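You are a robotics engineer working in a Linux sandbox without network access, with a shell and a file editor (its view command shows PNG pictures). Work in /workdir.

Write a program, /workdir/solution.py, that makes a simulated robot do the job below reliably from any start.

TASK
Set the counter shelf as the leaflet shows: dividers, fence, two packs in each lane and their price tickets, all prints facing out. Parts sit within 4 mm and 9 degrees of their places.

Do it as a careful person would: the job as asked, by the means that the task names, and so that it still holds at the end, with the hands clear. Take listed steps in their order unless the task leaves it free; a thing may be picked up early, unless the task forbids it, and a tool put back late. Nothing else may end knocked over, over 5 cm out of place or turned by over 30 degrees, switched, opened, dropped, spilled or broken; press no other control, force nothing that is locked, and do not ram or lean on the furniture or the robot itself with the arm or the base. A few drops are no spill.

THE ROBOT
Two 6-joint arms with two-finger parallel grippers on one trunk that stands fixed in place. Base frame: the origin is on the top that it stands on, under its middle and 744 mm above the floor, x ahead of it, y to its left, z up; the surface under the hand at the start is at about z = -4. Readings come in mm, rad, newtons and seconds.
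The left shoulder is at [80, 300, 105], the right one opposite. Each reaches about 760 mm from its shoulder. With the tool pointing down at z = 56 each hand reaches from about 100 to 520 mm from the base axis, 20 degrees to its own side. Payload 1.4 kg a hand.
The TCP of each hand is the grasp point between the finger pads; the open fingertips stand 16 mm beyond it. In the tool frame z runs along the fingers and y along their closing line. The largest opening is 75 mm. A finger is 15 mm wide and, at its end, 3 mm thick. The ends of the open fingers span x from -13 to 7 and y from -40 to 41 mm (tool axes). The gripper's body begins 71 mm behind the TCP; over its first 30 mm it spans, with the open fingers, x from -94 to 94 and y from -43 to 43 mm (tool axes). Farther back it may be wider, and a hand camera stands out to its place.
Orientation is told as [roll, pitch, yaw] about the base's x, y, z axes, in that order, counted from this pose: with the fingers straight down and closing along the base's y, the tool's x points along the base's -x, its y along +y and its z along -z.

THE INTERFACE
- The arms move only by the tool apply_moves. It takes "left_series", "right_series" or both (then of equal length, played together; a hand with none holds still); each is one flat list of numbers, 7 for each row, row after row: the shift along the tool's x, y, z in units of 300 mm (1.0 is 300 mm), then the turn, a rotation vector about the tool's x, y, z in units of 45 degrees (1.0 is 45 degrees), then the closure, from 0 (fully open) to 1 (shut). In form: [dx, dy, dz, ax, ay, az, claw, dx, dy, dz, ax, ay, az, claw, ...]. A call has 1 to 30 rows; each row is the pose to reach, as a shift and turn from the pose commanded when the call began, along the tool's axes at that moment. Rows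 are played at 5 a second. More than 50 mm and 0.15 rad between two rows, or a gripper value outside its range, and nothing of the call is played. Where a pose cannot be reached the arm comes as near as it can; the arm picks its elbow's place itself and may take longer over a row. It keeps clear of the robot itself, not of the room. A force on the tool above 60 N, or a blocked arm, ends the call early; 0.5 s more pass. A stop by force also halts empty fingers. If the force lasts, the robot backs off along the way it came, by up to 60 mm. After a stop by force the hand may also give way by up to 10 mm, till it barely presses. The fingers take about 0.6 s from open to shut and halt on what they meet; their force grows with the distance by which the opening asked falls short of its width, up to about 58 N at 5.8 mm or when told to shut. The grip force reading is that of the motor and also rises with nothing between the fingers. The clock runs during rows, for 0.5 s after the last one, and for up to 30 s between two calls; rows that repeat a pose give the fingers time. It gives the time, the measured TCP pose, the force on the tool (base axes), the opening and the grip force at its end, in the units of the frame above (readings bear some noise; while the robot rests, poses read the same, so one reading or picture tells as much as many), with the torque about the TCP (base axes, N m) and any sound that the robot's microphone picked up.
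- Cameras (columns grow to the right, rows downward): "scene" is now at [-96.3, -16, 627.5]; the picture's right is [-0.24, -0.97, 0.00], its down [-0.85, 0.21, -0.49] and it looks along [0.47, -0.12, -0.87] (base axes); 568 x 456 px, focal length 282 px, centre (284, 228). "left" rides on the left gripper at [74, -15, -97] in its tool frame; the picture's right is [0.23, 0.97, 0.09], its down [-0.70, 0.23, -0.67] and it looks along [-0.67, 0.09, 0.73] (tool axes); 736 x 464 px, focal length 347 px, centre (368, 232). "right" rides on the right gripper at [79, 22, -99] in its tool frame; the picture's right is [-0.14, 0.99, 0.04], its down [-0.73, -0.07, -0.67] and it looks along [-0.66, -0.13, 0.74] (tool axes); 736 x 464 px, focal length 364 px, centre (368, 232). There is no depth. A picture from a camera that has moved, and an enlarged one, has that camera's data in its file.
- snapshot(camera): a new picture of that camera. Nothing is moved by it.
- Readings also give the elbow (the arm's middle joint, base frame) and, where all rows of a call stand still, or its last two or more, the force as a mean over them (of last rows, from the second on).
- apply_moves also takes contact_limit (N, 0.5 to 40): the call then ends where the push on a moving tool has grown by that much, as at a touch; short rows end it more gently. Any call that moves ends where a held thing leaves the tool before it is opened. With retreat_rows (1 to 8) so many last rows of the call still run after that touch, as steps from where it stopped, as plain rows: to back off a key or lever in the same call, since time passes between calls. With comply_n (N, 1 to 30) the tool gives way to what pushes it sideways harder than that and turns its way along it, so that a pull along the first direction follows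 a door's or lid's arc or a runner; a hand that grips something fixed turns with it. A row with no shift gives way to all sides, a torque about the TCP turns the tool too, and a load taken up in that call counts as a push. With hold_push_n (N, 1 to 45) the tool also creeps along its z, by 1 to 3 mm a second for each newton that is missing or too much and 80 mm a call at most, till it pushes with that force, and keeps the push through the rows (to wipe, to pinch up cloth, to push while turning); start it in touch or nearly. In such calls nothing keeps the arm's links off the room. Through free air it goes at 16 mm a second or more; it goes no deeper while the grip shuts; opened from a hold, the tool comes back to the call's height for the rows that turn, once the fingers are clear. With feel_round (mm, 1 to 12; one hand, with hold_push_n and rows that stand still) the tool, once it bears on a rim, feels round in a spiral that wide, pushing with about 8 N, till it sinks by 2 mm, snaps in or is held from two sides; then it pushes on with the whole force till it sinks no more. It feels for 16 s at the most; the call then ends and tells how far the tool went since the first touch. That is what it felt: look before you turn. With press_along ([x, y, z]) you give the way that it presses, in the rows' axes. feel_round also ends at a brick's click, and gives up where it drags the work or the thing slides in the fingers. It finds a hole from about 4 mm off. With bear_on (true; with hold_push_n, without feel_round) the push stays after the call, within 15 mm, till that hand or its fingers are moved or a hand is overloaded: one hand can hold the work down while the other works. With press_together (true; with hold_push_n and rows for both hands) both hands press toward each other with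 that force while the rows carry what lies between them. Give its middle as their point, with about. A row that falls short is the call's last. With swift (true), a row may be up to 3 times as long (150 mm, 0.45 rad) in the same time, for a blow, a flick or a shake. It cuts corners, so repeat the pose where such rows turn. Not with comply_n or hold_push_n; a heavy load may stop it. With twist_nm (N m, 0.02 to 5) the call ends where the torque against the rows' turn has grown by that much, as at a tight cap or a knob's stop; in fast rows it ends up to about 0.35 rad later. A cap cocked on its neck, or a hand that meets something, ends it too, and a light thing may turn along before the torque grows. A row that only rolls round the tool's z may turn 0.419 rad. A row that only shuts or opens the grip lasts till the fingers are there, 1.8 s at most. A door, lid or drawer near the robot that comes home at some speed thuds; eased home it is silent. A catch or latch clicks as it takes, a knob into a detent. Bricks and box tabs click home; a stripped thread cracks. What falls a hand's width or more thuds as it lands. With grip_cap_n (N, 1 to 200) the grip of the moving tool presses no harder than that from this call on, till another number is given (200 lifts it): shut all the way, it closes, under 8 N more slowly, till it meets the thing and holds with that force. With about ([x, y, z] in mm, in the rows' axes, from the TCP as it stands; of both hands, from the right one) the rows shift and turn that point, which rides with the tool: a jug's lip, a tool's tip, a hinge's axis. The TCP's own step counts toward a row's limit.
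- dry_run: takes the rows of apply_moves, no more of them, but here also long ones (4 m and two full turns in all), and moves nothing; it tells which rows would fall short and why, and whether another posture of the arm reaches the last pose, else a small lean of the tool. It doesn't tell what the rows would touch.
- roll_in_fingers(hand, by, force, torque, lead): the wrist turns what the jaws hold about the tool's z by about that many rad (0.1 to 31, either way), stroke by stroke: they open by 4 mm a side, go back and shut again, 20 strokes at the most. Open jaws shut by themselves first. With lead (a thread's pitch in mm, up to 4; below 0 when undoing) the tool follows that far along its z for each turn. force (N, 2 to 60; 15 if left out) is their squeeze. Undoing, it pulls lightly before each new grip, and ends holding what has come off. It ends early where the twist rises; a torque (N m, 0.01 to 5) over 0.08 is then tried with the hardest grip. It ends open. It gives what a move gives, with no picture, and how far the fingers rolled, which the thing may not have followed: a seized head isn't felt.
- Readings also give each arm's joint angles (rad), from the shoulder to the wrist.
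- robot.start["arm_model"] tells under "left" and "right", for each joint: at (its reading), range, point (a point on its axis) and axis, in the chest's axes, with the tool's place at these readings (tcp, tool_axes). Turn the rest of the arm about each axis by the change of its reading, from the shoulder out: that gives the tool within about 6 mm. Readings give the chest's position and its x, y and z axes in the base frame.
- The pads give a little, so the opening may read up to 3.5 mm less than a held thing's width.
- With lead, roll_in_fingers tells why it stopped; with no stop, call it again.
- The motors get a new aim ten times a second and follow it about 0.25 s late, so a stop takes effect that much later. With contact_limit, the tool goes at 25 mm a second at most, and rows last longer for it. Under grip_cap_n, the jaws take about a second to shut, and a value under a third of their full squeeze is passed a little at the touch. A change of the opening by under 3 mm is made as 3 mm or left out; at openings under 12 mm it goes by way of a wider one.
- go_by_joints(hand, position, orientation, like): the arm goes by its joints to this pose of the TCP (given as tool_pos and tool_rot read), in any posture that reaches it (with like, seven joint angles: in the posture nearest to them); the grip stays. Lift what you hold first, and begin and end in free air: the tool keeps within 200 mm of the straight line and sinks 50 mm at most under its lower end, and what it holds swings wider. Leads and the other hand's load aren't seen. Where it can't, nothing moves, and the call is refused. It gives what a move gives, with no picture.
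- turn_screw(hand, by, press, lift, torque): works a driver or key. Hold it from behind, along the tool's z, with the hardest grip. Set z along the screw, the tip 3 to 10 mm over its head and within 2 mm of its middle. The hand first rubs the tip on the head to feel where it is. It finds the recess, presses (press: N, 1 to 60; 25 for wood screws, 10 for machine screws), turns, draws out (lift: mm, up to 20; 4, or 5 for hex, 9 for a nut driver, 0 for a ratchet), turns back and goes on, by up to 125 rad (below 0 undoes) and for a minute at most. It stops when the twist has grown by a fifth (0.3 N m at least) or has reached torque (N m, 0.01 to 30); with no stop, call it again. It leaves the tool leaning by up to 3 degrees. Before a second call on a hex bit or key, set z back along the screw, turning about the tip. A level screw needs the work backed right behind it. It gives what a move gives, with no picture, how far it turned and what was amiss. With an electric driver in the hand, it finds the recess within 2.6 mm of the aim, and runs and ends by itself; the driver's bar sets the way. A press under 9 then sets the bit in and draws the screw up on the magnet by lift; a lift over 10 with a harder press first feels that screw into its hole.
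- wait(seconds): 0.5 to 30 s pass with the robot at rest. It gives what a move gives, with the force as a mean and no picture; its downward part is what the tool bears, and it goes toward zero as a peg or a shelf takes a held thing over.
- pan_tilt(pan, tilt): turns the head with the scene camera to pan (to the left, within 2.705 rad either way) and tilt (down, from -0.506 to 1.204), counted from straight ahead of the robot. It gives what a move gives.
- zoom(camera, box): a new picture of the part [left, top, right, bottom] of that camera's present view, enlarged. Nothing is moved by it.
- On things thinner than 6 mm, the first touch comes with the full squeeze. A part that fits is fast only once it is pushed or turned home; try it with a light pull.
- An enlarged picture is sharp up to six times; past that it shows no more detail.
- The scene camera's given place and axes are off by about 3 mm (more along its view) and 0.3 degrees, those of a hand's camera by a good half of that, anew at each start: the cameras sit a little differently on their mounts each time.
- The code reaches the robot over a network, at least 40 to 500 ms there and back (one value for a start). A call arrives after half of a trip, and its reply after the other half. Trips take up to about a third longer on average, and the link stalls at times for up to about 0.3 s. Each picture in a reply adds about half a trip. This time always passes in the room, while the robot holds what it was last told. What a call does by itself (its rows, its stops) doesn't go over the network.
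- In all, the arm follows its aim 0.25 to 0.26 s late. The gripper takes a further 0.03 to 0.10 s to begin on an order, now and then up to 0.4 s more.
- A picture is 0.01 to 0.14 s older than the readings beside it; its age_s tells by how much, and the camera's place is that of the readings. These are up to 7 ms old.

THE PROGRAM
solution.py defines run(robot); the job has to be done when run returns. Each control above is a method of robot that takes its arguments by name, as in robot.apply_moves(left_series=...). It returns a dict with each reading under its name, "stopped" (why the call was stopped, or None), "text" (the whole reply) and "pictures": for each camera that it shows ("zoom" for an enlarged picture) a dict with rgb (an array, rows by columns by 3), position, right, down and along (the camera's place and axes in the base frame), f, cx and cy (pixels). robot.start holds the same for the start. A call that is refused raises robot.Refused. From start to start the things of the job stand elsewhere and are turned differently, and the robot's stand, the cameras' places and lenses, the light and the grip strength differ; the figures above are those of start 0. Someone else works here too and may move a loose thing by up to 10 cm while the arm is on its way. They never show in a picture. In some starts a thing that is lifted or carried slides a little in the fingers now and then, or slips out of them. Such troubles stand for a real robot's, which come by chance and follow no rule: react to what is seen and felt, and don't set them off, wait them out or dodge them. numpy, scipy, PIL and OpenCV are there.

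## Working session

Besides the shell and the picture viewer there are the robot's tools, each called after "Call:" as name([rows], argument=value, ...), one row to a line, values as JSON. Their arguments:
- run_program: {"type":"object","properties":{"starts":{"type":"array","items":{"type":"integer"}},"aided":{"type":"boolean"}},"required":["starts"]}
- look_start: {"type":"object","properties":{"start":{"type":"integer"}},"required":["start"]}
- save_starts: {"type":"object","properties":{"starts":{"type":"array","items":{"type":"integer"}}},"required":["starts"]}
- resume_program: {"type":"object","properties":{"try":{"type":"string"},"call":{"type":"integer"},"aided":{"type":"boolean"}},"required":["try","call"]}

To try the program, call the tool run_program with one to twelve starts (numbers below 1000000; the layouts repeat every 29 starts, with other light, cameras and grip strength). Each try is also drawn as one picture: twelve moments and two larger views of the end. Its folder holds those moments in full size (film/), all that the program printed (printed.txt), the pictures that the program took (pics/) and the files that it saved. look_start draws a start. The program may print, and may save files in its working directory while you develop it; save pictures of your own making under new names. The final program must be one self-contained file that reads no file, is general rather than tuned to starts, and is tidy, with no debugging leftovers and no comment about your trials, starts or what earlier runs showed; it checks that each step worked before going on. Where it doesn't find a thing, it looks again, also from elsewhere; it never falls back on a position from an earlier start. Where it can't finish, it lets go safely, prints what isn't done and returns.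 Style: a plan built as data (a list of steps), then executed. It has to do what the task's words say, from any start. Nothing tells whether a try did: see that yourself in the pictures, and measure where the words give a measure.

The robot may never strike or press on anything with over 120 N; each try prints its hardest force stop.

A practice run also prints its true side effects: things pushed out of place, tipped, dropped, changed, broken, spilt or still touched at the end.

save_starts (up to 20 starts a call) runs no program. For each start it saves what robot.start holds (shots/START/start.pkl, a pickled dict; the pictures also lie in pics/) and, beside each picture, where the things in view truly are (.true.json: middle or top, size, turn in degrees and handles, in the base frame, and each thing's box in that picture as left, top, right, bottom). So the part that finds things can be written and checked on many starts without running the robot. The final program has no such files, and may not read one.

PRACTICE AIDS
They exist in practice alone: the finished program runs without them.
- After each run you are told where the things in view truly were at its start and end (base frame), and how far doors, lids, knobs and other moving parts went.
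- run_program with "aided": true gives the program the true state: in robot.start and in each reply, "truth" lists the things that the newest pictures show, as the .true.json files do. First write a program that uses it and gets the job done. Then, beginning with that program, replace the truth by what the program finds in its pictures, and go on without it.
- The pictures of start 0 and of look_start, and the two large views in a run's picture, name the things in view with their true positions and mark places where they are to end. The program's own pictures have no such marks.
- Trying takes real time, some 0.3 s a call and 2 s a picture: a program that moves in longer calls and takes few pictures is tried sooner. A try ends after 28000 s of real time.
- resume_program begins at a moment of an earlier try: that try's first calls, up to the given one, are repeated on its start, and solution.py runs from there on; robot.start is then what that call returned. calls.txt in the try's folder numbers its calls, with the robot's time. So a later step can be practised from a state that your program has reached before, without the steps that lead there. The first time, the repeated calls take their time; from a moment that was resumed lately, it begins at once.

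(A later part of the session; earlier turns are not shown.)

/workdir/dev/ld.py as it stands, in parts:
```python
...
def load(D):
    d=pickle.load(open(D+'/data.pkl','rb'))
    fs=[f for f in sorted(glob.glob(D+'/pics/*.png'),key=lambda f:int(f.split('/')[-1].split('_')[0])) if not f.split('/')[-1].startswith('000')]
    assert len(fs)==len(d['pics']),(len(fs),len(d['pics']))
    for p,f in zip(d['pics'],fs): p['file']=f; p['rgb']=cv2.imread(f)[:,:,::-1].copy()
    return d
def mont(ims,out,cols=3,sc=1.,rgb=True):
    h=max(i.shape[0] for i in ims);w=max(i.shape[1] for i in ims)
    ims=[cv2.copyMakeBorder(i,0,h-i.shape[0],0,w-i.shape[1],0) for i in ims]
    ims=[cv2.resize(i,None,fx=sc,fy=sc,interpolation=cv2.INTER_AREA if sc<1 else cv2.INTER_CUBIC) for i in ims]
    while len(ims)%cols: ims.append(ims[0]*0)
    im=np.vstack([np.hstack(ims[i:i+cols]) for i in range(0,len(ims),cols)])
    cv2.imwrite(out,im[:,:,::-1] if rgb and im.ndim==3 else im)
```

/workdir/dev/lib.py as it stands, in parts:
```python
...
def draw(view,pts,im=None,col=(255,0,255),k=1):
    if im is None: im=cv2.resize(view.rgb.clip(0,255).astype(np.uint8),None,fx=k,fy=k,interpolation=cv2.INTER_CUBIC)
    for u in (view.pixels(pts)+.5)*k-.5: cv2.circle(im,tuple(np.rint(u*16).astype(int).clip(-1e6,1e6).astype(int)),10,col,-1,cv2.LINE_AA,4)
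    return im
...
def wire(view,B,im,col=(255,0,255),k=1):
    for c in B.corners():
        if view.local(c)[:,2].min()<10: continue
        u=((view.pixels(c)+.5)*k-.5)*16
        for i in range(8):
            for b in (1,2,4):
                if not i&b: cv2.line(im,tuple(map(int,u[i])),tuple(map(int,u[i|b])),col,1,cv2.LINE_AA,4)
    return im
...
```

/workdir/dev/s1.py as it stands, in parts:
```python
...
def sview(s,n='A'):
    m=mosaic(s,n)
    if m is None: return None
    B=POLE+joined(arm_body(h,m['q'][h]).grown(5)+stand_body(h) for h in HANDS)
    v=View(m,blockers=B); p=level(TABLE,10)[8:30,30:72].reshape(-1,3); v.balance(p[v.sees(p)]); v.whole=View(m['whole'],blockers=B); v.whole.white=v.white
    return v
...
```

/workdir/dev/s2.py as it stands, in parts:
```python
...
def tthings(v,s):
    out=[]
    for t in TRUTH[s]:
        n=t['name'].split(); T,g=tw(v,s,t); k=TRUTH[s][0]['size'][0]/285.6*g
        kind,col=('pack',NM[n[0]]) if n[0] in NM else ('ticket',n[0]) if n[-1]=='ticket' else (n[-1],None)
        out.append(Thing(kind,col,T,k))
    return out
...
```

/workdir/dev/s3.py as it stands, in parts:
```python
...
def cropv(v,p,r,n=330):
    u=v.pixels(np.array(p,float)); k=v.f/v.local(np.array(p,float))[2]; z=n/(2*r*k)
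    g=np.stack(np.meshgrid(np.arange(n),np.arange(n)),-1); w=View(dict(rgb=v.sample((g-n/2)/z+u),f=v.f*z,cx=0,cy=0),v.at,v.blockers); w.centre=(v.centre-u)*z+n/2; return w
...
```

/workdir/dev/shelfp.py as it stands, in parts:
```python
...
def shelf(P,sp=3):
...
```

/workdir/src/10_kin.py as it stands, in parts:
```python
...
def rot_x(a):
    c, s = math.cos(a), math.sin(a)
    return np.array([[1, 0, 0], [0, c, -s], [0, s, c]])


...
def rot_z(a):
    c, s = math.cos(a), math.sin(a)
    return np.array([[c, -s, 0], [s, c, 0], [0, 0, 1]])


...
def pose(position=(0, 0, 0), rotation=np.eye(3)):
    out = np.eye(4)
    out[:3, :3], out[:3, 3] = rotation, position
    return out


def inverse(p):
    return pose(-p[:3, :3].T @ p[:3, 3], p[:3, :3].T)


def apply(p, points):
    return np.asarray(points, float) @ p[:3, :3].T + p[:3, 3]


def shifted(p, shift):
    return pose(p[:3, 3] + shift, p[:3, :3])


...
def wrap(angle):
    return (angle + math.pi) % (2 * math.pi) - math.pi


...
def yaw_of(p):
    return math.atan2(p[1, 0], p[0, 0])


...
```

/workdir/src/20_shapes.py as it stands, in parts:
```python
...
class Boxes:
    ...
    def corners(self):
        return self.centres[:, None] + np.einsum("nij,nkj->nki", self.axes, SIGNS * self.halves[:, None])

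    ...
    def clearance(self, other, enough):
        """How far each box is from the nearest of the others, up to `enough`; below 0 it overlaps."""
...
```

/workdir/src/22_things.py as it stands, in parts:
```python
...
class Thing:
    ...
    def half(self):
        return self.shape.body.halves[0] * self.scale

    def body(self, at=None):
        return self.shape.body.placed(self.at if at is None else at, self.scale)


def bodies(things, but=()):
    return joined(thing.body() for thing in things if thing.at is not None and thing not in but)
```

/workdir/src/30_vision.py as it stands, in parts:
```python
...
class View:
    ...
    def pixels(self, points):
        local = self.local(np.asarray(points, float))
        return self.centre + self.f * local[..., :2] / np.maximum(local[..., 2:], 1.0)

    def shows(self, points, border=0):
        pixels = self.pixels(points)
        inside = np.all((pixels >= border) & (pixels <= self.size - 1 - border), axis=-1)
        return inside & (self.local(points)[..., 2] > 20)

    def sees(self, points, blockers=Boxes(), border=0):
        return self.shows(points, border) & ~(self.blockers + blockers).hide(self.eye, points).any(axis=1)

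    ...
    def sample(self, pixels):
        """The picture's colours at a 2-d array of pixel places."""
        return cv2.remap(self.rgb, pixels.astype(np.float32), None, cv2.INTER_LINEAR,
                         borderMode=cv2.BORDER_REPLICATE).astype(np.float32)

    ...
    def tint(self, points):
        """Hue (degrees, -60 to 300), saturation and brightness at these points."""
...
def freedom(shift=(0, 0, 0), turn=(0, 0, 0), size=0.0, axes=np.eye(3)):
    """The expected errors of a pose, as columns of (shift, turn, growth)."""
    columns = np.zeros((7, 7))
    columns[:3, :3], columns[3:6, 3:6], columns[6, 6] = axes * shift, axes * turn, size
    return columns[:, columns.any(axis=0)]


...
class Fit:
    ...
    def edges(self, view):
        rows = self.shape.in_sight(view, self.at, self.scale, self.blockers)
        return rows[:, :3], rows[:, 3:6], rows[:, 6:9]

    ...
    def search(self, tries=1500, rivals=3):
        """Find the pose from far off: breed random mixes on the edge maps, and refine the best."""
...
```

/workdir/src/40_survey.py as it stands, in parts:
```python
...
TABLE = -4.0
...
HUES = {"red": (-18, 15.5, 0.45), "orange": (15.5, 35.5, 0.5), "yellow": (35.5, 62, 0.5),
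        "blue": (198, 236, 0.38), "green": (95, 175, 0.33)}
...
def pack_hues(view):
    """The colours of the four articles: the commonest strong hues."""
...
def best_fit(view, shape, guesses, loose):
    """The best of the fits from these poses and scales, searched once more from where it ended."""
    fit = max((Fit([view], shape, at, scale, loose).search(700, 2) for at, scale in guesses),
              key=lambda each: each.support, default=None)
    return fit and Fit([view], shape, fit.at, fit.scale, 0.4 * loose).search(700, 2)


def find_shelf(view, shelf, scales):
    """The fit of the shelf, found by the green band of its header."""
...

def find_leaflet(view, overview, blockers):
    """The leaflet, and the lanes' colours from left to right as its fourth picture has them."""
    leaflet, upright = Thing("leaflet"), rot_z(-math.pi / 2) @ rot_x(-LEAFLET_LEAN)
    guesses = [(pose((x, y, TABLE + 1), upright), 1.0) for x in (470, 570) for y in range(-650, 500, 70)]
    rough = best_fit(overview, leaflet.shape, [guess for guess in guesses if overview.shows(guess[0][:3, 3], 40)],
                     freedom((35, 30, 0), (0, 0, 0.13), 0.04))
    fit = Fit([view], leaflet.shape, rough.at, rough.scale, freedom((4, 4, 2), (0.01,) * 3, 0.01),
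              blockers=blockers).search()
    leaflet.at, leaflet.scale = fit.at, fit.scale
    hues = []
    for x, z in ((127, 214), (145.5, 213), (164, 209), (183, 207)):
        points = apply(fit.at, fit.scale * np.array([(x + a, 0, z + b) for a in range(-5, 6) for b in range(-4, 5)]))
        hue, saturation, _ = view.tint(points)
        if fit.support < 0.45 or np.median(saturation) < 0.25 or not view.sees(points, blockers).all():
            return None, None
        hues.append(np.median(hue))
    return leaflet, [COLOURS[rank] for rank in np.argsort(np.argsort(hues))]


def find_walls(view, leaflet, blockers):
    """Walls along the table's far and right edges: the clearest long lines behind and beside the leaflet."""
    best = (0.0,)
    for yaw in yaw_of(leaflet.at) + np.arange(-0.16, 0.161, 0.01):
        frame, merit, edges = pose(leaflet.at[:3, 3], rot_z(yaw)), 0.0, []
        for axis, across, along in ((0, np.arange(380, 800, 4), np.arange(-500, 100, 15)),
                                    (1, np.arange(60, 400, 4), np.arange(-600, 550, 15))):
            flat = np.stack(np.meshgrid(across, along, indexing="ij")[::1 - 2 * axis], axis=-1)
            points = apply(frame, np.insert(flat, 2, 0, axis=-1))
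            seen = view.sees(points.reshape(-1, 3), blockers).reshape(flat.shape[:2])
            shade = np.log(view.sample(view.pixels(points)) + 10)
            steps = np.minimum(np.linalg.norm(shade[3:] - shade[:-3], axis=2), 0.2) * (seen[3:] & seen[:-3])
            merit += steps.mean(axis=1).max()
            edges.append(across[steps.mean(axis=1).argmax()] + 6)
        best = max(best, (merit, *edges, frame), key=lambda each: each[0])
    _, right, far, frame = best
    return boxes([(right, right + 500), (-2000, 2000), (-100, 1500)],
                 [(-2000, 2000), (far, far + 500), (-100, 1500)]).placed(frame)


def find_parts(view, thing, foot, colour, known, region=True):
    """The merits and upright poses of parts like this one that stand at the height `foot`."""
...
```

```bash
cd /workdir && cat exp/base.py exp/e4.py dev/lib.py dev/ld.py dev/sv.py dev/s1.py dev/s2.py dev/s3.py dev/s6.py dev/mk.sh; ls runs | head -70
```

```text
import pickle
np.set_printoptions(precision=3,suppress=True,linewidth=200)
def read_pose(r,h): return pose(r[h+'_tool_pos'],Rotation.from_euler('xyz',r[h+'_tool_rot']).as_matrix()@TOOL_DOWN)
class X:
    def __init__(s,robot):
        s.robot=robot; s.r=robot.start; s.cmd={h:read_pose(s.r,h) for h in HANDS}; s.claw={h:0. for h in HANDS}; s.log=[]; s.pics=[]
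    def sync(s,h,T):
        s.r=s.robot.go_by_joints(hand=h,position=list(map(float,T[:3,3])),orientation=list(map(float,Rotation.from_matrix(T[:3,:3]@TOOL_DOWN).as_euler('xyz'))))
        s.cmd[h]=T; s.note(h,None)
    def q(s,h):
        j=s.r[h+'_joint angles']; g=1 if h=='left' else -1
        return np.array([-g*j[0],j[1],j[3],j[4],g*(j[5]-math.pi/2),g*j[6]])
    def qc(s,h): return posture(h,s.cmd[h],-1)
    def note(s,h,tag):
        s.log.append(dict(h=h,tag=tag,qc=s.qc(h),q=s.q(h),r={k:v for k,v in s.r.items() if k not in('pictures','text')}))
        if tag is not None: print(tag,h,'t',s.r['time'],'q',s.q(h),'dq mrad',np.round((s.q(h)-s.qc(h))*1000,1),'dp',np.round(read_pose(s.r,h)[:3,3]-s.cmd[h][:3,3],1),'F',s.r[h+'_force'],s.r[h+'_gripper_width'],s.r['stopped'])
    def play(s,paths,tag='',**kw):
        n=max(len(p) for p in paths.values())
        for i in range(0,n,30):
            args={}
            last={}
            for h,p in paths.items():
                rows=[]
                for k in range(i,min(n,i+30)):
                    T=p[min(k,len(p)-1)]; d=inverse(s.cmd[h])@T
                    rows+=[*(d[:3,3]/300),*(vector_of(d[:3,:3])/(math.pi/4)),s.claw[h]]
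                args[h+'_series']=list(map(float,rows)); last[h]=T
            s.r=s.robot.apply_moves(**args,**kw); s.cmd.update(last)
            if s.r['stopped']: print(s.r['text']);break
        for h in paths: s.note(h,tag)
    def jpath(s,h,q1,q0=None):
        q0=s.qc(h) if q0 is None else q0
        q1=np.array(q1,float)
        n=1
        while True:
            P=[forward(h,q0+(q1-q0)*t) for t in np.linspace(0,1,n+1)]
            g=np.array([gap(a,b) for a,b in zip(P,P[1:])])
            if g[:,0].max()<35 and g[:,1].max()<.13: return P[1:]
            n+=1
    def goq(s,tag='',**t): s.play({h:s.jpath(h,q) for h,q in t.items()},tag)
    def line(s,h,T,step=20,tag='',**kw):
        d,a=gap(s.cmd[h],T); n=int(max(d/step,a/.12))+1
        s.play({h:[between(s.cmd[h],T,(k+1)/n) for k in range(n)]},tag,**kw)
    def snap(s,cam,box=None,tag=''):
        r=s.robot.snapshot(camera=cam) if box is None else s.robot.zoom(camera=cam,box=[float(b) for b in box])
        p=dict(r['pictures'][cam if box is None else 'zoom']); p.update(cam=cam,box=box,tag=tag,truth=r.get('truth'),q={h:s.q(h) for h in HANDS},qc={h:s.qc(h) for h in HANDS},tool={h:read_pose(s.r,h) for h in HANDS},width={h:s.r[h+'_gripper_width'] for h in HANDS},nlog=len(s.log))
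        s.pics.append(p); return p
    def zoomat(s,p,pt,z=6,tag=''):
        d=np.array(pt)-p['position']; u=p['cx']+p['f']*(d@p['right'])/(d@p['along']); v=p['cy']+p['f']*(d@p['down'])/(d@p['along'])
        H,W=p['rgb'].shape[:2]; w,hh=W/z,H/z
        l=np.clip(u-w/2,0,W-w); t=np.clip(v-hh/2,0,H-hh)
        return s.snap(p['cam'],[l,t,l+w,t+hh],tag)
    def save(s):
        pass
        pickle.dump(dict(log=s.log,pics=[{k:v for k,v in p.items() if k!='rgb'} for p in s.pics]),open('data.pkl','wb'))
def run(robot):
    x=X(robot)
    try:
        for h in HANDS:
            q=x.q(h); q[1]-=.12; x.sync(h,forward(h,q))
        x.goq(None,**{h:[x.qc(h)[0],x.qc(h)[1]-.4,1.25,1.3,0,x.qc(h)[5]] for h in HANDS})
        for n,park in (('A',[0,-0.6,1.5,-0.2,0,0]),('B',[0,0.2,0.8,-.2,0,0])):
            x.goq(None,left=park,right=park)
            print(round(max(abs(x.q(h)-park).max() for h in HANDS),2))
            p=x.snap('scene',tag='whole'+n)
            for j in range(4):
                for i in range(4): x.snap('scene',[i*142,j*114,i*142+142,j*114+114],'tile'+n)
        robot.pan_tilt(pan=2.6,tilt=-.5)
    finally: x.save()
import sys,glob,os; sys.path.insert(0,'/workdir/dev'); os.chdir('/workdir')
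from ld import *
for _f in sorted(glob.glob('/workdir/src/*.py')): exec(compile(open(_f).read(),_f,'exec'))
np.set_printoptions(precision=2,suppress=True,linewidth=200)
def draw(view,pts,im=None,col=(255,0,255),k=1):
    if im is None: im=cv2.resize(view.rgb.clip(0,255).astype(np.uint8),None,fx=k,fy=k,interpolation=cv2.INTER_CUBIC)
    for u in (view.pixels(pts)+.5)*k-.5: cv2.circle(im,tuple(np.rint(u*16).astype(int).clip(-1e6,1e6).astype(int)),10,col,-1,cv2.LINE_AA,4)
    return im
def scat(x,y,c=None,w=260,h=200,title=''):
    im=np.full((h,w,3),255,np.uint8); x=np.array(x,float); y=np.array(y,float); cv2.rectangle(im,(0,0),(w-1,h-1),(0,0,0))
    fx=lambda v:int(10+(v-x.min())/(np.ptp(x)+1e-9)*(w-20)); fy=lambda v:int(h-18-(v-y.min())/(np.ptp(y)+1e-9)*(h-36))
    cv2.line(im,(fx(0),0),(fx(0),h),(200,200,200)) if x.min()<0<x.max() else 0; cv2.line(im,(0,fy(0)),(w,fy(0)),(200,200,200)) if y.min()<0<y.max() else 0
    for i in range(len(x)): cv2.circle(im,(fx(x[i]),fy(y[i])),2,(255,0,0) if c is None or c[i]>0 else (0,0,255),-1)
    cv2.putText(im,f'{title} y {y.min():.1f}..{y.max():.1f}',(3,12),0,.4,(0,0,0)); cv2.putText(im,f'x {x.min():.2f}..{x.max():.2f}',(3,h-4),0,.4,(0,0,0)); return im
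def wire(view,B,im,col=(255,0,255),k=1):
    for c in B.corners():
        if view.local(c)[:,2].min()<10: continue
        u=((view.pixels(c)+.5)*k-.5)*16
        for i in range(8):
            for b in (1,2,4):
                if not i&b: cv2.line(im,tuple(map(int,u[i])),tuple(map(int,u[i|b])),col,1,cv2.LINE_AA,4)
    return im
def img(view,k=1): return cv2.resize(view.rgb.clip(0,255).astype(np.uint8),None,fx=k,fy=k,interpolation=cv2.INTER_CUBIC if k>1 else cv2.INTER_AREA)
def qread(r,h):
    j=r[h+'_joint angles']; g=1 if h=='left' else -1
    return np.array([-g*j[0],j[1],j[3],j[4],g*(j[5]-math.pi/2),g*j[6]])
import pickle,glob,cv2,numpy as np
def load(D):
    d=pickle.load(open(D+'/data.pkl','rb'))
    fs=[f for f in sorted(glob.glob(D+'/pics/*.png'),key=lambda f:int(f.split('/')[-1].split('_')[0])) if not f.split('/')[-1].startswith('000')]
    assert len(fs)==len(d['pics']),(len(fs),len(d['pics']))
    for p,f in zip(d['pics'],fs): p['file']=f; p['rgb']=cv2.imread(f)[:,:,::-1].copy()
    return d
def mont(ims,out,cols=3,sc=1.,rgb=True):
    h=max(i.shape[0] for i in ims);w=max(i.shape[1] for i in ims)
    ims=[cv2.copyMakeBorder(i,0,h-i.shape[0],0,w-i.shape[1],0) for i in ims]
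    ims=[cv2.resize(i,None,fx=sc,fy=sc,interpolation=cv2.INTER_AREA if sc<1 else cv2.INTER_CUBIC) for i in ims]
    while len(ims)%cols: ims.append(ims[0]*0)
    im=np.vstack([np.hstack(ims[i:i+cols]) for i in range(0,len(ims),cols)])
    cv2.imwrite(out,im[:,:,::-1] if rgb and im.ndim==3 else im)
from lib import *
RUNS={}
for D in sorted(glob.glob('runs/01[3456]_start*')):
    s=int(D.split('start')[1])
    if D!='runs/013_start7' and os.path.exists(D+'/data.pkl'): RUNS[s%29]=D
def mosaic(s,n='A'):
    f=f'dev/cache/m{s}{n}.pkl'
    if os.path.exists(f): return pickle.load(open(f,'rb'))
    d=load(RUNS[s]); w=[p for p in d['pics'] if p['tag']=='whole'+n or (n=='A' and p['tag']=='whole')]
    if not w: return None
    ts=[p for p in d['pics'] if p['tag']=='tile'+n or (n=='A' and p['tag']=='tile')]
    m=dict(ts[0]); m['rgb']=np.vstack([np.hstack([t['rgb'] for t in ts[j*4:j*4+4]]) for j in range(4)]); m['whole']=w[0]
    pickle.dump(m,open(f,'wb')); return m
if __name__=='__main__':
    os.makedirs('dev/cache',exist_ok=True)
    from tr import truth
    A={}
    for s,D in sorted(RUNS.items()):
        T={(t['name'],tuple(t['centre'])):t for t in truth(s)}
        for p in pickle.load(open(D+'/data.pkl','rb'))['pics']:
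            for t in p['truth'] or []: T[t['name'],tuple(t.get('centre',t.get('top')))]=t
        A[s]=list(T.values()); mosaic(s); mosaic(s,'B')
        n=lambda k:sum(k in t['name'] for t in A[s])
        print(s,n('divider'),n('ticket'),n('pack')+n('box'),n('top'),n('tester'),[(*map(int,t['centre'][:2]),int(t['yaw']),*map(int,t['size'])) for t in A[s] if t['name']=='leaflet'],{t['name'] for t in A[s] if not any(k in t['name'] for k in('divider','ticket','pack','box','top','tester','leaflet','shelf','fence'))})
    pickle.dump(A,open('dev/truth.pkl','wb'))
else: TRUTH=pickle.load(open('dev/truth.pkl','rb'))
from sv import *
def sview(s,n='A'):
    m=mosaic(s,n)
    if m is None: return None
    B=POLE+joined(arm_body(h,m['q'][h]).grown(5)+stand_body(h) for h in HANDS)
    v=View(m,blockers=B); p=level(TABLE,10)[8:30,30:72].reshape(-1,3); v.balance(p[v.sees(p)]); v.whole=View(m['whole'],blockers=B); v.whole.white=v.white
    return v
def tw(v,s,t):
    "truth in world frame"
    z=TRUTH[s][0]['foot_top_z'][0]; g=(v.eye[2]-TABLE)/(v.eye[2]-z); c=np.array(t['centre'],float)
    if 'counter' in t['name']: c[2]=z
    return pose(v.eye+(c-v.eye)*g,rot_z(math.radians(t['yaw']+90*('divider' in t['name'])))),g
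if __name__=='__main__':
  for s in range(29):
    v=sview(s); t0=time.time(); C=find_colours(v); v.edge_maps; t1=time.time()
    R=[]
    for k in (.95,1.01,1.07):
        th=Thing('shelf',scale=k); P=level(TABLE+(SHELF_TOP-2)*k); m=has_colour(v.tint(P),GREEN)&v.shows(P)
        for T in sweep(v,th,TABLE,top_outline(th),ndimage.binary_dilation(m),2):
            R.append(Fit([v],th.shape,T,k,freedom((4,4,0),(0,0,.02),.025)).search(600,2))
    R.sort(key=lambda f:-f.support); f=R[0]; T,g=tw(v,s,TRUTH[s][0])
    print(s,[(int(C[c][0]),round(float(C[c][2]),2)) for c in COLOURS],np.round([r.support for r in R],2),(f.at-T)[:2,3].round(1),round(math.degrees(wrap(yaw_of(f.at)-yaw_of(T))),1),round(f.scale/g*285.6-TRUTH[s][0]['size'][0],1),round(t1-t0,1),round(time.time()-t1,1))
from s1 import *
NM={'tape':'red','crayon':'yellow','chalk':'blue','glue':'orange'}
def tthings(v,s):
    out=[]
    for t in TRUTH[s]:
        n=t['name'].split(); T,g=tw(v,s,t); k=TRUTH[s][0]['size'][0]/285.6*g
        kind,col=('pack',NM[n[0]]) if n[0] in NM else ('ticket',n[0]) if n[-1]=='ticket' else (n[-1],None)
        out.append(Thing(kind,col,T,k))
    return out
if __name__=='__main__':
  for s in map(int,sys.argv[1:]):
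    v=sview(s); C=find_colours(v); TT=tthings(v,s); sh=TT[0]
    f=Fit([v],sh.shape,sh.at,sh.scale,freedom((5,5,0),(0,0,.02),.01)).search(); D=f.at@inverse(sh.at)
    for t in TT: t.at=D@t.at; t.scale=f.scale
    o=f'{s} '; t0=time.time()
    for kind,col in [('pack',c) for c in COLOURS]+[('ticket',c) for c in COLOURS]+[('divider',None),('fence',None),('sign',None)]:
        known=[t for t in TT if t.kind=='shelf' or (t.kind=='pack' and (kind,col)!=(t.kind,t.colour))]
        c=candidates(v,Thing(kind,col,scale=f.scale),TABLE+RACK_FLOOR*f.scale*(kind!='pack'),C,known,12 if kind=='divider' else 8)
        tr=[t for t in TT if (t.kind,t.colour)==(kind,col)]
        ok=lambda e,t:np.linalg.norm((e[1]-t.at)[:2,3])<8 and abs(wrap(2*(yaw_of(e[1])-yaw_of(t.at))))<.2
        o+=f"{kind[0]}{(col or '')[:1]} "+','.join('%d'%(100*max([e[0] for e in c if ok(e,t)]+[0])) for t in tr)+'/%d  '%(100*max([e[0] for e in c if not any(ok(e,t) for t in tr)]+[0]))
    print(o,round(time.time()-t0))
from s2 import *
def cropv(v,p,r,n=330):
    u=v.pixels(np.array(p,float)); k=v.f/v.local(np.array(p,float))[2]; z=n/(2*r*k)
    g=np.stack(np.meshgrid(np.arange(n),np.arange(n)),-1); w=View(dict(rgb=v.sample((g-n/2)/z+u),f=v.f*z,cx=0,cy=0),v.at,v.blockers); w.centre=(v.centre-u)*z+n/2; return w
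def showfit(v,th,at,B=Boxes(),r=70,im=None,w=None):
    w=w or cropv(v,at[:3,3],r); im=w.rgb.copy() if im is None else im
    R=th.shape.in_sight(v,at,th.scale,B)
    if len(R):
        _,o,c=v.edge_offsets(R[:,:3],R[:,3:6],R[:,6:9],2); g=c*np.exp(-(o/1.2)**2)>.4
        draw(w,R[g,:3],im,(0,255,0)); draw(w,R[~g,:3],im)
    return im
if __name__=='__main__':
  ims=[]
  for s,kind,col,i in [(8,'divider',None,0),(22,'divider',None,1),(22,'ticket','red',0),(24,'ticket','yellow',0),(8,'ticket','yellow',0),(10,'fence',None,0),(22,'fence',None,0),(1,'pack','orange',0),(13,'pack','yellow',0),(0,'pack','blue',0)]:
    v=sview(s); C=find_colours(v); TT=tthings(v,s); sh=TT[0]
    f=Fit([v],sh.shape,sh.at,sh.scale,freedom((5,5,0),(0,0,.02),.01)).search(); D=f.at@inverse(sh.at)
    for t in TT: t.at=D@t.at; t.scale=f.scale
    t=[t for t in TT if (t.kind,t.colour)==(kind,col)][i]
    c=candidates(v,t,TABLE+RACK_FLOOR*f.scale*(kind!='pack'),C,[sh],12)
    e=min(c,key=lambda e:np.linalg.norm((e[1]-t.at)[:2,3])); print(s,t,(e[1]-t.at)[:3,3],e[0],e[2:],paint(v,t,t.at,C,Boxes()))
    ims.append(showfit(v,t,e[1] if np.linalg.norm((e[1]-t.at)[:2,3])<20 else t.at,r=t.half.max()*1.1+15))
  mont(ims,'v/a.png',5)
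from s2 import *
ims=[]
for s in map(int,sys.argv[2:]):
    v=sview(s); t0=time.time(); C=pack_hues(v); TT=tthings(v,s); sh=TT[0]
    f=find_shelf(v,sh,(.93,.97,1.01,1.05,1.09)); 
    d=(f.at-sh.at)[:3,3]
    for t in TT: t.at=shifted(t.at,d); t.scale=f.scale
    sh.at=f.at
    L,order=find_leaflet(v,v.whole,sh.body()); W=find_walls(v.whole,L,bodies([sh,L]))
    o=f'{s} '+''.join(c[0] for c in order)+f' {(apply(inverse(pose(L.at[:3,3],W.axes[0])),W.centres)[[0,1],[0,1]]-250).round()} '
    for kind,col in [('pack',c) for c in COLOURS]+[('ticket',c) for c in COLOURS]+[('divider',None),('fence',None),('sign',None)]:
        known=[L]+[t for t in TT if t.kind=='shelf' or (t.kind=='pack' and kind!='pack')]
        c=find_parts(v,Thing(kind,col,scale=f.scale),TABLE+RACK_FLOOR*f.scale*(kind!='pack'),C[col] if kind=='pack' else HUES[col or 'green'],known)
        c=[e for e in c if Thing(kind,col,e[1],f.scale).body().clearance(bodies(known)+W,1)[0]>-3]
        tr=[t for t in TT if (t.kind,t.colour)==(kind,col)]
        ok=lambda e,t:np.linalg.norm((e[1]-t.at)[:2,3])<9 and abs(wrap(2*(yaw_of(e[1])-yaw_of(t.at))))<.2
        far=lambda e,t:t.body(e[1]).clearance(t.body(),9)[0]>5
        o+=f"{kind[0]}{(col or '')[:1]} "+','.join('%d'%(100*max([e[0] for e in c if ok(e,t)]+[0])) for t in tr)+'/%d '%(100*max([e[0] for e in c if all(far(e,t) for t in tr)]+[0]))
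    print(o,round(time.time()-t0))
#!/bin/bash
cd /workdir; cat src/00_head.py src/10_kin.py exp/base.py exp/$1.py > solution.py
002_start1
004_start16
006_start16
007_start16
008_start1
008_start16
009_start16
009_start9
010_start0
010_start1
010_start10
010_start11
010_start2
010_start3
010_start4
010_start5
010_start6
010_start7
010_start8
010_start9
011_start14
012_start14
013_start0
013_start1
013_start2
013_start3
013_start4
013_start5
013_start6
013_start7
013_start8
013_start9
014_start14
015_start10
015_start11
015_start12
015_start13
015_start15
015_start16
015_start17
015_start18
015_start34
015_start7
016_start19
016_start20
016_start21
016_start22
016_start23
016_start24
016_start25
016_start26
016_start27
016_start28
```

View /workdir/start0/pics/000_scene.png

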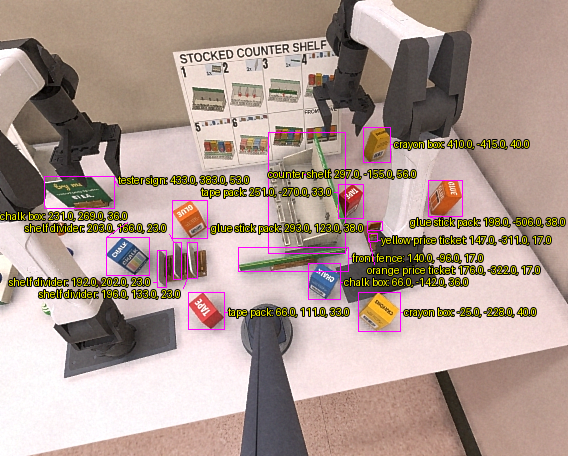

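```bash
cd /workdir && cat > dev/s7.py <<'E'
from s2 import *
ims=[]
for s in map(int,sys.argv[1:]):
    v=sview(s); TT=tthings(v,s); sh=TT[0]; overview=v.whole; view=v; blockers=sh.body()
    leaflet, upright = Thing("leaflet"), rot_z(-math.pi / 2) @ rot_x(-LEAFLET_LEAN)
    guesses = [(pose((x, y, TABLE + 1), upright), 1.0) for x in (470, 570) for y in range(-650, 500, 70)]
    rough = best_fit(overview, leaflet.shape, [guess for guess in guesses if overview.shows(guess[0][:3, 3], 40)],
                     freedom((35, 30, 0), (0, 0, 0.13), 0.04))
    fit = Fit([view], leaflet.shape, rough.at, rough.scale, freedom((4, 4, 2), (0.01,) * 3, 0.01),
              blockers=blockers).search()
    print(s,rough.support,fit.support,fit.at[:3,3],fit.scale,[(t['centre'],t['yaw']) for t in TRUTH[s] if t['name']=='leaflet'])
    im=img(v); draw(v,fit.edges(v)[0],im); wire(v,v.blockers,im); ims.append(im)
mont(ims,'v/a.png',2,.4)
E
python dev/s7.py 14 15
```

```text
14 0.6921299126780621 0.6678790700704849 [564.57 345.67  -1.91] 0.9416848513158873 []
15 0.684644115799851 0.8390045635207379 [ 516.3  -106.29   -3.15] 0.984028756324097 []
```

View /workdir/v/a.png

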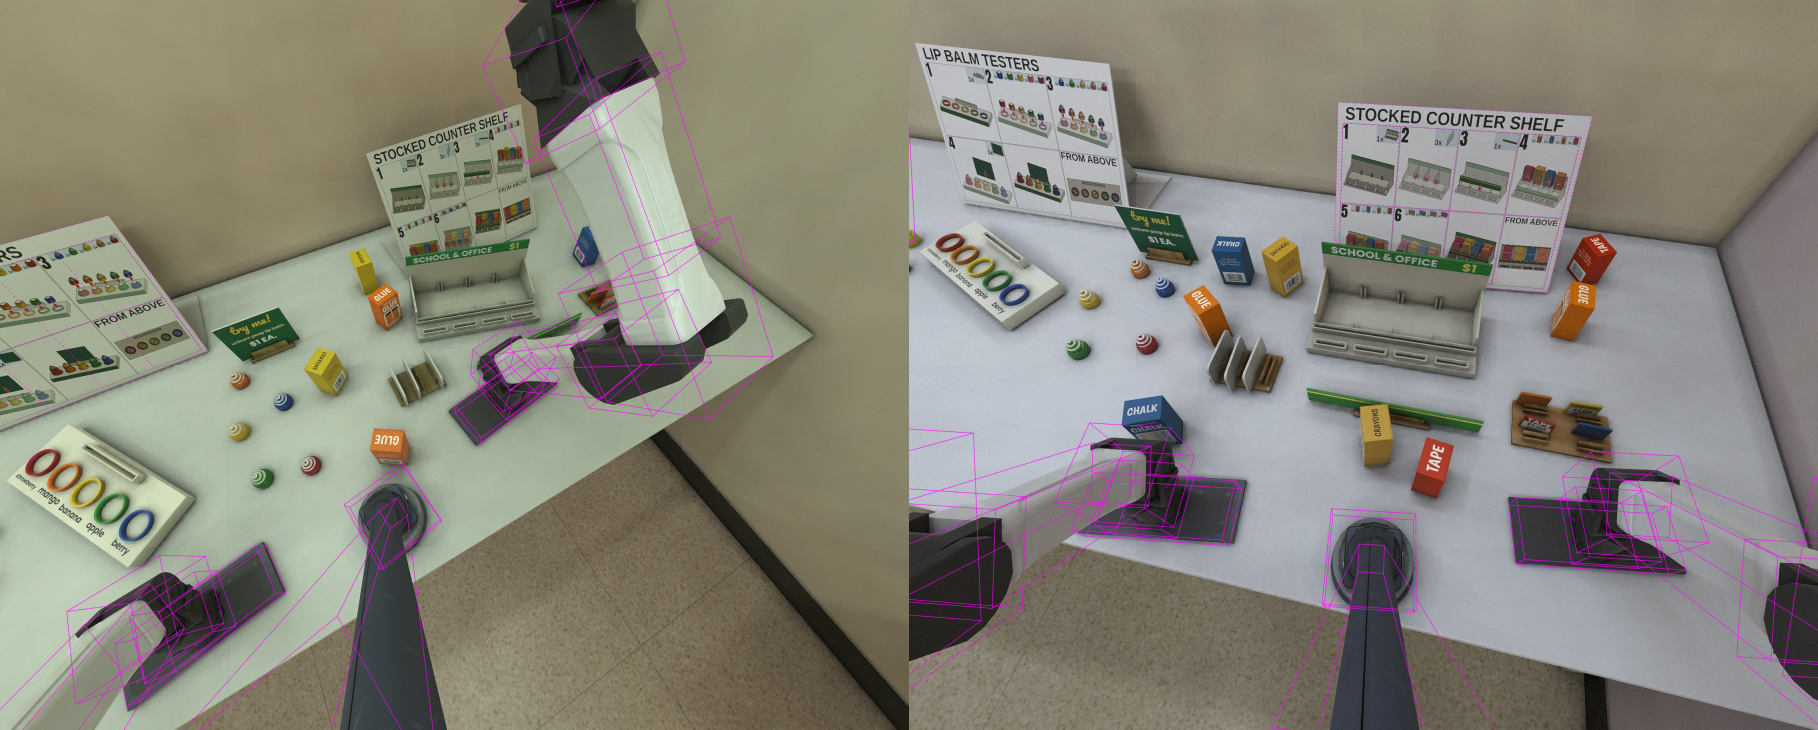

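```bash
cd /workdir && cat > dev/s7.py <<'E'
from s2 import *
ims=[]
for s in map(int,sys.argv[1:]):
    v=sview(s); TT=tthings(v,s); sh=TT[0]; overview=v.whole; view=v; blockers=sh.body()
    leaflet, upright = Thing("leaflet"), rot_z(-math.pi / 2) @ rot_x(-LEAFLET_LEAN)
    guesses = [(pose((x, sh.at[1,3]+y, TABLE + 1), upright), 1.0) for x in (470, 570) for y in range(-280, 281, 70)]
    rough = best_fit(overview, leaflet.shape, [guess for guess in guesses if overview.shows(guess[0][:3, 3], 40)],
                     freedom((35, 30, 0), (0, 0, 0.13), 0.04))
    fit = Fit([view], leaflet.shape, rough.at, rough.scale, freedom((4, 4, 2), (0.01,) * 3, 0.01),
              blockers=blockers).search()
    o=[];P=[]
    for x, z in ((127, 214), (145.5, 213), (164, 209), (183, 207)):
        points = apply(fit.at, fit.scale * np.array([(x + a, 0, z + b) for a in range(-5, 6) for b in range(-4, 5)]))
        hue, saturation, _ = view.tint(points); o.append((int(np.median(hue)),round(float(np.median(saturation)),2),int(view.sees(points, blockers).all()))); P.append(points[[0,8,-1,-9]])
    print(s,round(fit.support,2),(fit.at-sh.at)[:2,3].round(),fit.at[0,3].round(),o)
    g=np.stack(np.meshgrid(np.arange(100,210,.5),[0],np.arange(270,160,-.5),indexing='ij'),-1)[:,0].transpose(1,0,2)
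    ims.append(v.sample(v.pixels(apply(fit.at,g*fit.scale))).astype(np.uint8))
mont(ims,'v/a.png',8,1)
E
python dev/s7.py $(seq 0 28)
```

```text
0 0.83 [169.  32.] 466.0 [(12, 0.49, 1), (46, 0.58, 1), (207, 0.29, 1), (26, 0.67, 1)]
1 0.83 [165.  31.] 513.0 [(6, 0.45, 1), (42, 0.48, 1), (208, 0.26, 1), (23, 0.59, 1)]
2 0.84 [188.  13.] 552.0 [(12, 0.55, 1), (45, 0.59, 1), (212, 0.3, 1), (27, 0.71, 1)]
3 0.85 [186. -83.] 473.0 [(13, 0.6, 1), (45, 0.58, 1), (214, 0.32, 1), (28, 0.72, 1)]
4 0.81 [190. -11.] 521.0 [(5, 0.46, 1), (42, 0.49, 1), (208, 0.28, 1), (22, 0.61, 1)]
5 0.86 [178. -36.] 549.0 [(4, 0.66, 1), (41, 0.64, 1), (211, 0.4, 1), (24, 0.71, 1)]
6 0.85 [188. -29.] 491.0 [(11, 0.49, 1), (44, 0.52, 1), (215, 0.32, 1), (27, 0.68, 1)]
7 0.85 [193.  20.] 517.0 [(10, 0.54, 1), (44, 0.56, 1), (214, 0.33, 1), (27, 0.69, 1)]
8 0.87 [155.   9.] 495.0 [(15, 0.69, 1), (48, 0.58, 1), (215, 0.41, 1), (31, 0.69, 1)]
9 0.84 [193.  12.] 529.0 [(9, 0.55, 1), (43, 0.62, 1), (212, 0.31, 1), (25, 0.72, 1)]
10 0.86 [155.   7.] 525.0 [(-2, 0.48, 1), (37, 0.52, 1), (206, 0.33, 1), (18, 0.6, 1)]
11 0.79 [220.  23.] 536.0 [(10, 0.58, 1), (43, 0.64, 1), (209, 0.28, 1), (25, 0.71, 1)]
12 0.84 [198. -65.] 522.0 [(10, 0.53, 1), (43, 0.59, 1), (212, 0.28, 1), (25, 0.68, 1)]
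13 0.88 [162. -69.] 558.0 [(1, 0.5, 1), (37, 0.53, 1), (212, 0.31, 1), (20, 0.61, 1)]
14 0.85 [ 144. -123.] 417.0 [(11, 0.66, 1), (43, 0.69, 1), (212, 0.37, 1), (26, 0.78, 0)]
15 0.84 [132. -87.] 516.0 [(-1, 0.41, 1), (38, 0.48, 1), (200, 0.22, 1), (17, 0.56, 1)]
16 0.85 [178. -21.] 553.0 [(9, 0.67, 1), (43, 0.61, 1), (215, 0.44, 1), (26, 0.71, 1)]
17 0.85 [166. -62.] 536.0 [(2, 0.49, 1), (37, 0.51, 1), (206, 0.27, 1), (19, 0.6, 1)]
18 0.82 [225.  -3.] 546.0 [(10, 0.57, 1), (42, 0.6, 1), (216, 0.32, 1), (26, 0.72, 1)]
19 0.83 [204.  42.] 546.0 [(8, 0.45, 1), (43, 0.47, 1), (212, 0.26, 1), (24, 0.6, 1)]
20 0.85 [205. -52.] 552.0 [(4, 0.46, 1), (41, 0.53, 1), (207, 0.26, 1), (21, 0.62, 1)]
21 0.84 [227. -30.] 537.0 [(-1, 0.41, 1), (38, 0.46, 1), (203, 0.23, 1), (18, 0.54, 1)]
22 0.84 [182. -59.] 474.0 [(18, 0.47, 1), (48, 0.51, 1), (213, 0.23, 1), (32, 0.62, 1)]
23 0.86 [191.   8.] 503.0 [(0, 0.41, 1), (39, 0.52, 1), (212, 0.27, 1), (20, 0.59, 1)]
24 0.79 [209.  -6.] 535.0 [(-4, 0.49, 1), (35, 0.59, 1), (209, 0.32, 1), (16, 0.64, 1)]
25 0.87 [137.  -2.] 525.0 [(-8, 0.57, 1), (33, 0.58, 1), (203, 0.34, 1), (13, 0.63, 1)]
26 0.82 [131.  56.] 492.0 [(15, 0.51, 1), (47, 0.56, 1), (214, 0.28, 1), (29, 0.7, 1)]
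27 0.79 [212.   8.] 535.0 [(8, 0.48, 1), (46, 0.53, 1), (205, 0.3, 1), (26, 0.63, 1)]
28 0.81 [135. 110.] 528.0 [(-1, 0.59, 1), (38, 0.58, 1), (206, 0.36, 1), (18, 0.64, 1)]
```

View /workdir/v/a.png

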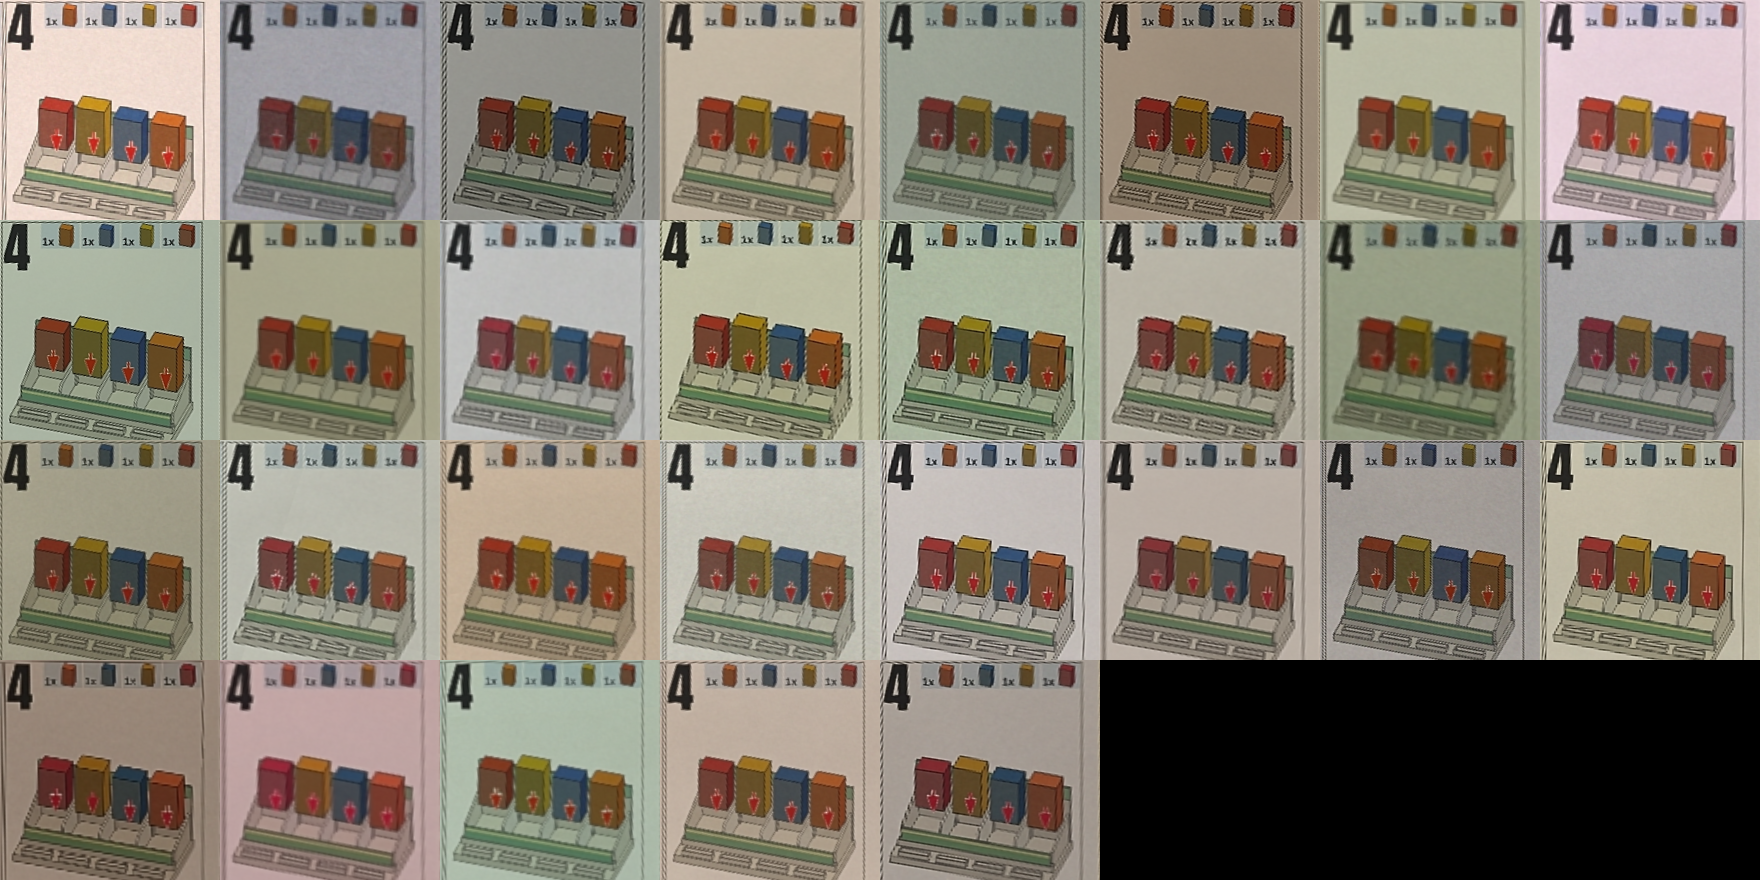

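```bash
cd /workdir && python - <<'E'
import re
s=open('src/40_survey.py').read()
a=s.index('def find_leaflet'); b=s.index('def find_walls')
s=s[:a]+'''def find_leaflet(view, overview, shelf):
    """The leaflet behind the shelf, and the lanes' colours from left to right as its fourth picture has them."""
    leaflet, upright = Thing("leaflet"), rot_z(-math.pi / 2) @ rot_x(-LEAFLET_LEAN)
    guesses = [(pose(shelf.at[:3, 3] + (x, y, 1), upright), 1.0) for x in (130, 230) for y in range(-280, 281, 70)]
    rough = best_fit(overview, leaflet.shape, guesses, freedom((35, 30, 0), (0, 0, 0.13), 0.04))
    fit = Fit([view], leaflet.shape, rough.at, rough.scale, freedom((4, 4, 2), (0.01,) * 3, 0.01),
              blockers=shelf.body()).search()
    leaflet.at, leaflet.scale = fit.at, fit.scale
    patches = np.array([[(x + a, 0, z + b) for a in range(-5, 6) for b in range(-4, 5)]
                        for x, z in ((127, 214), (145.5, 213), (164, 209), (183, 207))])
    hues, saturations, _ = np.median(view.tint(apply(fit.at, fit.scale * patches)), axis=2)
    if fit.support < 0.6 or saturations.min() < 0.15 or np.diff(np.sort(hues)).min() < 8:
        return None, None
    return leaflet, [COLOURS[rank] for rank in np.argsort(np.argsort(hues))]


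'''+s[b:]
open('src/40_survey.py','w').write(s)
E
cat > dev/s6.py <<'E'
from s3 import *
R={}
for s in map(int,sys.argv[2:]):
    v=sview(s); t0=time.time(); C=pack_hues(v); TT=tthings(v,s); sh=TT[0]
    f=find_shelf(v,sh,(.93,.97,1.01,1.05,1.09)); 
    d=(f.at-sh.at)[:3,3]
    for t in TT: t.at=shifted(t.at,d); t.scale=f.scale
    sh.at=f.at
    L,order=find_leaflet(v,v.whole,sh); W=find_walls(v.whole,L,bodies([sh,L]))
    o=f'{s} '+''.join(c[0] for c in order)+f' {(apply(inverse(pose(L.at[:3,3],W.axes[0])),W.centres)[[0,1],[0,1]]-250).round()} '
    R[s]=dict(shelf=sh,L=L,W=W,c={})
    for kind,col in [('pack',c) for c in COLOURS]+[('ticket',c) for c in COLOURS]+[('divider',None),('fence',None),('sign',None)]:
        known=[L]+[t for t in TT if t.kind=='shelf' or (t.kind=='pack' and kind!='pack')]
        c=find_parts(v,Thing(kind,col,scale=f.scale),TABLE+RACK_FLOOR*f.scale*(kind!='pack'),C[col] if kind=='pack' else HUES[col or 'green'],known)
        c=[e for e in c if Thing(kind,col,e[1],f.scale).body().clearance(bodies(known)+W,1)[0]>-3]
        tr=[t for t in TT if (t.kind,t.colour)==(kind,col)]
        ok=lambda e,t:np.linalg.norm((e[1]-t.at)[:2,3])<11 and abs(wrap(2*(yaw_of(e[1])-yaw_of(t.at))))<.2
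        far=lambda e,t:t.body(e[1]).clearance(t.body(),9)[0]>5
        o+=f"{kind[0]}{(col or '')[:1]} "+','.join('%d'%(100*max([e[0] for e in c if ok(e,t)]+[0])) for t in tr)+'/%d '%(100*max([e[0] for e in c if all(far(e,t) for t in tr)]+[0]))
        R[s]['c'][kind,col]=([(max([e[0] for e in c if ok(e,t)]+[0]),t.at) for t in tr],[e for e in c if all(far(e,t) for t in tr)])
    if s>13: print(o,round(time.time()-t0))
pickle.dump(R,open(f'dev/cache/s6{sys.argv[1]}.pkl','wb'))
E
export OMP_NUM_THREADS=1 OPENBLAS_NUM_THREADS=1; python dev/s6.py a $(seq 0 14) & python dev/s6.py b $(seq 15 28); wait
```

```text
14 rybo [558. 206.] pr 0,0/10 po 88,90/0 py 81,88/0 pb 0,0/5 tr 0/39 to 0/33 ty 0/51 tb 0/46 d 78,93,87/70 f 0/0 s /64  9
15 rybo [542. 222.] pr 94,77/31 po 78,76/0 py 85,86/0 pb 90,88/0 tr 71/89 to /96 ty 87/64 tb 91/94 d 0,84,95/65 f 88/0 s /64  10
16 rybo [610. 218.] pr 81,91/0 po 83,76/0 py 81,90/0 pb 83,88/23 tr 61/31 to /72 ty 89/67 tb 81/45 d 78,81,88/39 f 91/0 s /52  11
17 rybo [386. 242.] pr 90,91/0 po 87,86/0 py 97,0/0 pb 88,0/0 tr 74/72 to 85/95 ty 88/79 tb 83/66 d 0,86,87/38 f 84/0 s /54  9
18 rybo [578. 186.] pr 88,88/22 po 93,95/0 py 91,94/0 pb 84,94/0 tr 73/33 to 80/46 ty 82/50 tb 81/48 d 0,70,83/66 f 76/0 s /64  8
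19 rybo [590. 202.] pr 91,84/0 po 0,92/0 py 89,85/0 pb 81,94/0 tr 80/80 to /77 ty 73/77 tb 82/78 d 83,89,75/35 f 76/0 s /36  8
20 rybo [546. 186.] pr 95,87/0 po 87,95/34 py 89,86/0 pb 90,82/0 tr 84/93 to /93 ty 55/96 tb 92/68 d 88,88,0/49 f 83/0 s /65  9
21 rybo [574. 194.] pr 97,95/0 po 82,93/0 py 80,94/0 pb 90,94/0 tr 89/47 to 79/71 ty 61/46 tb 79/36 d 92,93,85/58 f 92/0 s 44/40  10
22 rybo [570. 230.] pr 89,91/0 po 0,0/0 py 86,92/0 pb 86,72/0 tr 84/28 to 84/66 ty 87/65 tb 86/45 d 88,88,87/66 f 46/0 s /52  11
23 rybo [570. 206.] pr 87,86/43 po 93,83/0 py 91,94/0 pb 0,90/0 tr 85/30 to 80/28 ty 93/60 tb 87/39 d 85,90,0/48 f 45/0 s /64  11
24 rybo [602. 206.] pr 93,89/0 po 93,87/0 py 88,73/0 pb 0,84/0 tr 89/96 to /85 ty 82/95 tb 84/45 d 0,84,95/35 f 83/7 s /68  11
25 rybo [522. 226.] pr 91,79/0 po 81,87/0 py 91,83/38 pb 89,86/0 tr 81/68 to /87 ty 88/67 tb 86/97 d 84,91,0/51 f 78/0 s /49  10
26 rybo [582. 210.] pr 87,89/0 po 86,86/0 py 79,84/0 pb 85,89/0 tr 76/71 to /92 ty 86/95 tb 78/40 d 83,77,90/38 f 88/0 s /57  9
27 rybo [602. 206.] pr 87,88/0 po 85,82/0 py 87,90/0 pb 82,86/39 tr 73/26 to /76 ty 92/64 tb 76/42 d 0,79,89/38 f 89/0 s /44  11
28 rybo [578. 198.] pr 93,95/0 po 88,83/0 py 89,84/0 pb 89,92/0 tr 91/43 to /88 ty 93/29 tb 78/42 d 95,86,84/40 f 44/0 s /51  9
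```

```bash
cd /workdir && cat > dev/s8.py <<'E'
from s3 import *
R={**pickle.load(open('dev/cache/s6a.pkl','rb')),**pickle.load(open('dev/cache/s6b.pkl','rb'))}
A=[];B=[]
for s,r in sorted(R.items()):
    if s==14: continue
    v=sview(s)
    for (k,c),(tr,fa) in r['c'].items():
        th=Thing(k,c,scale=r['shelf'].scale)
        def im(at,m):
            w=cropv(v,at[:3,3],th.half.max()*1.1+30,200); i=w.rgb.copy(); draw(w,th.body(at).corners()[0],i); cv2.putText(i,f'{s} {th} {m:.2f}',(2,12),0,.45,(0,0,255)); return i
        for m,at in tr:
            if m<.5: A.append(im(at,m))
        if k in('ticket','divider') and tr:
            for m,at in sorted(fa,key=lambda e:-e[0])[:1]:
                if m>.68: B.append(im(at,m))
mont(A,'v/a.png',9); mont(B[:36],'v/b.png',9)
E
python dev/s8.py
```

```text
(no output)
```

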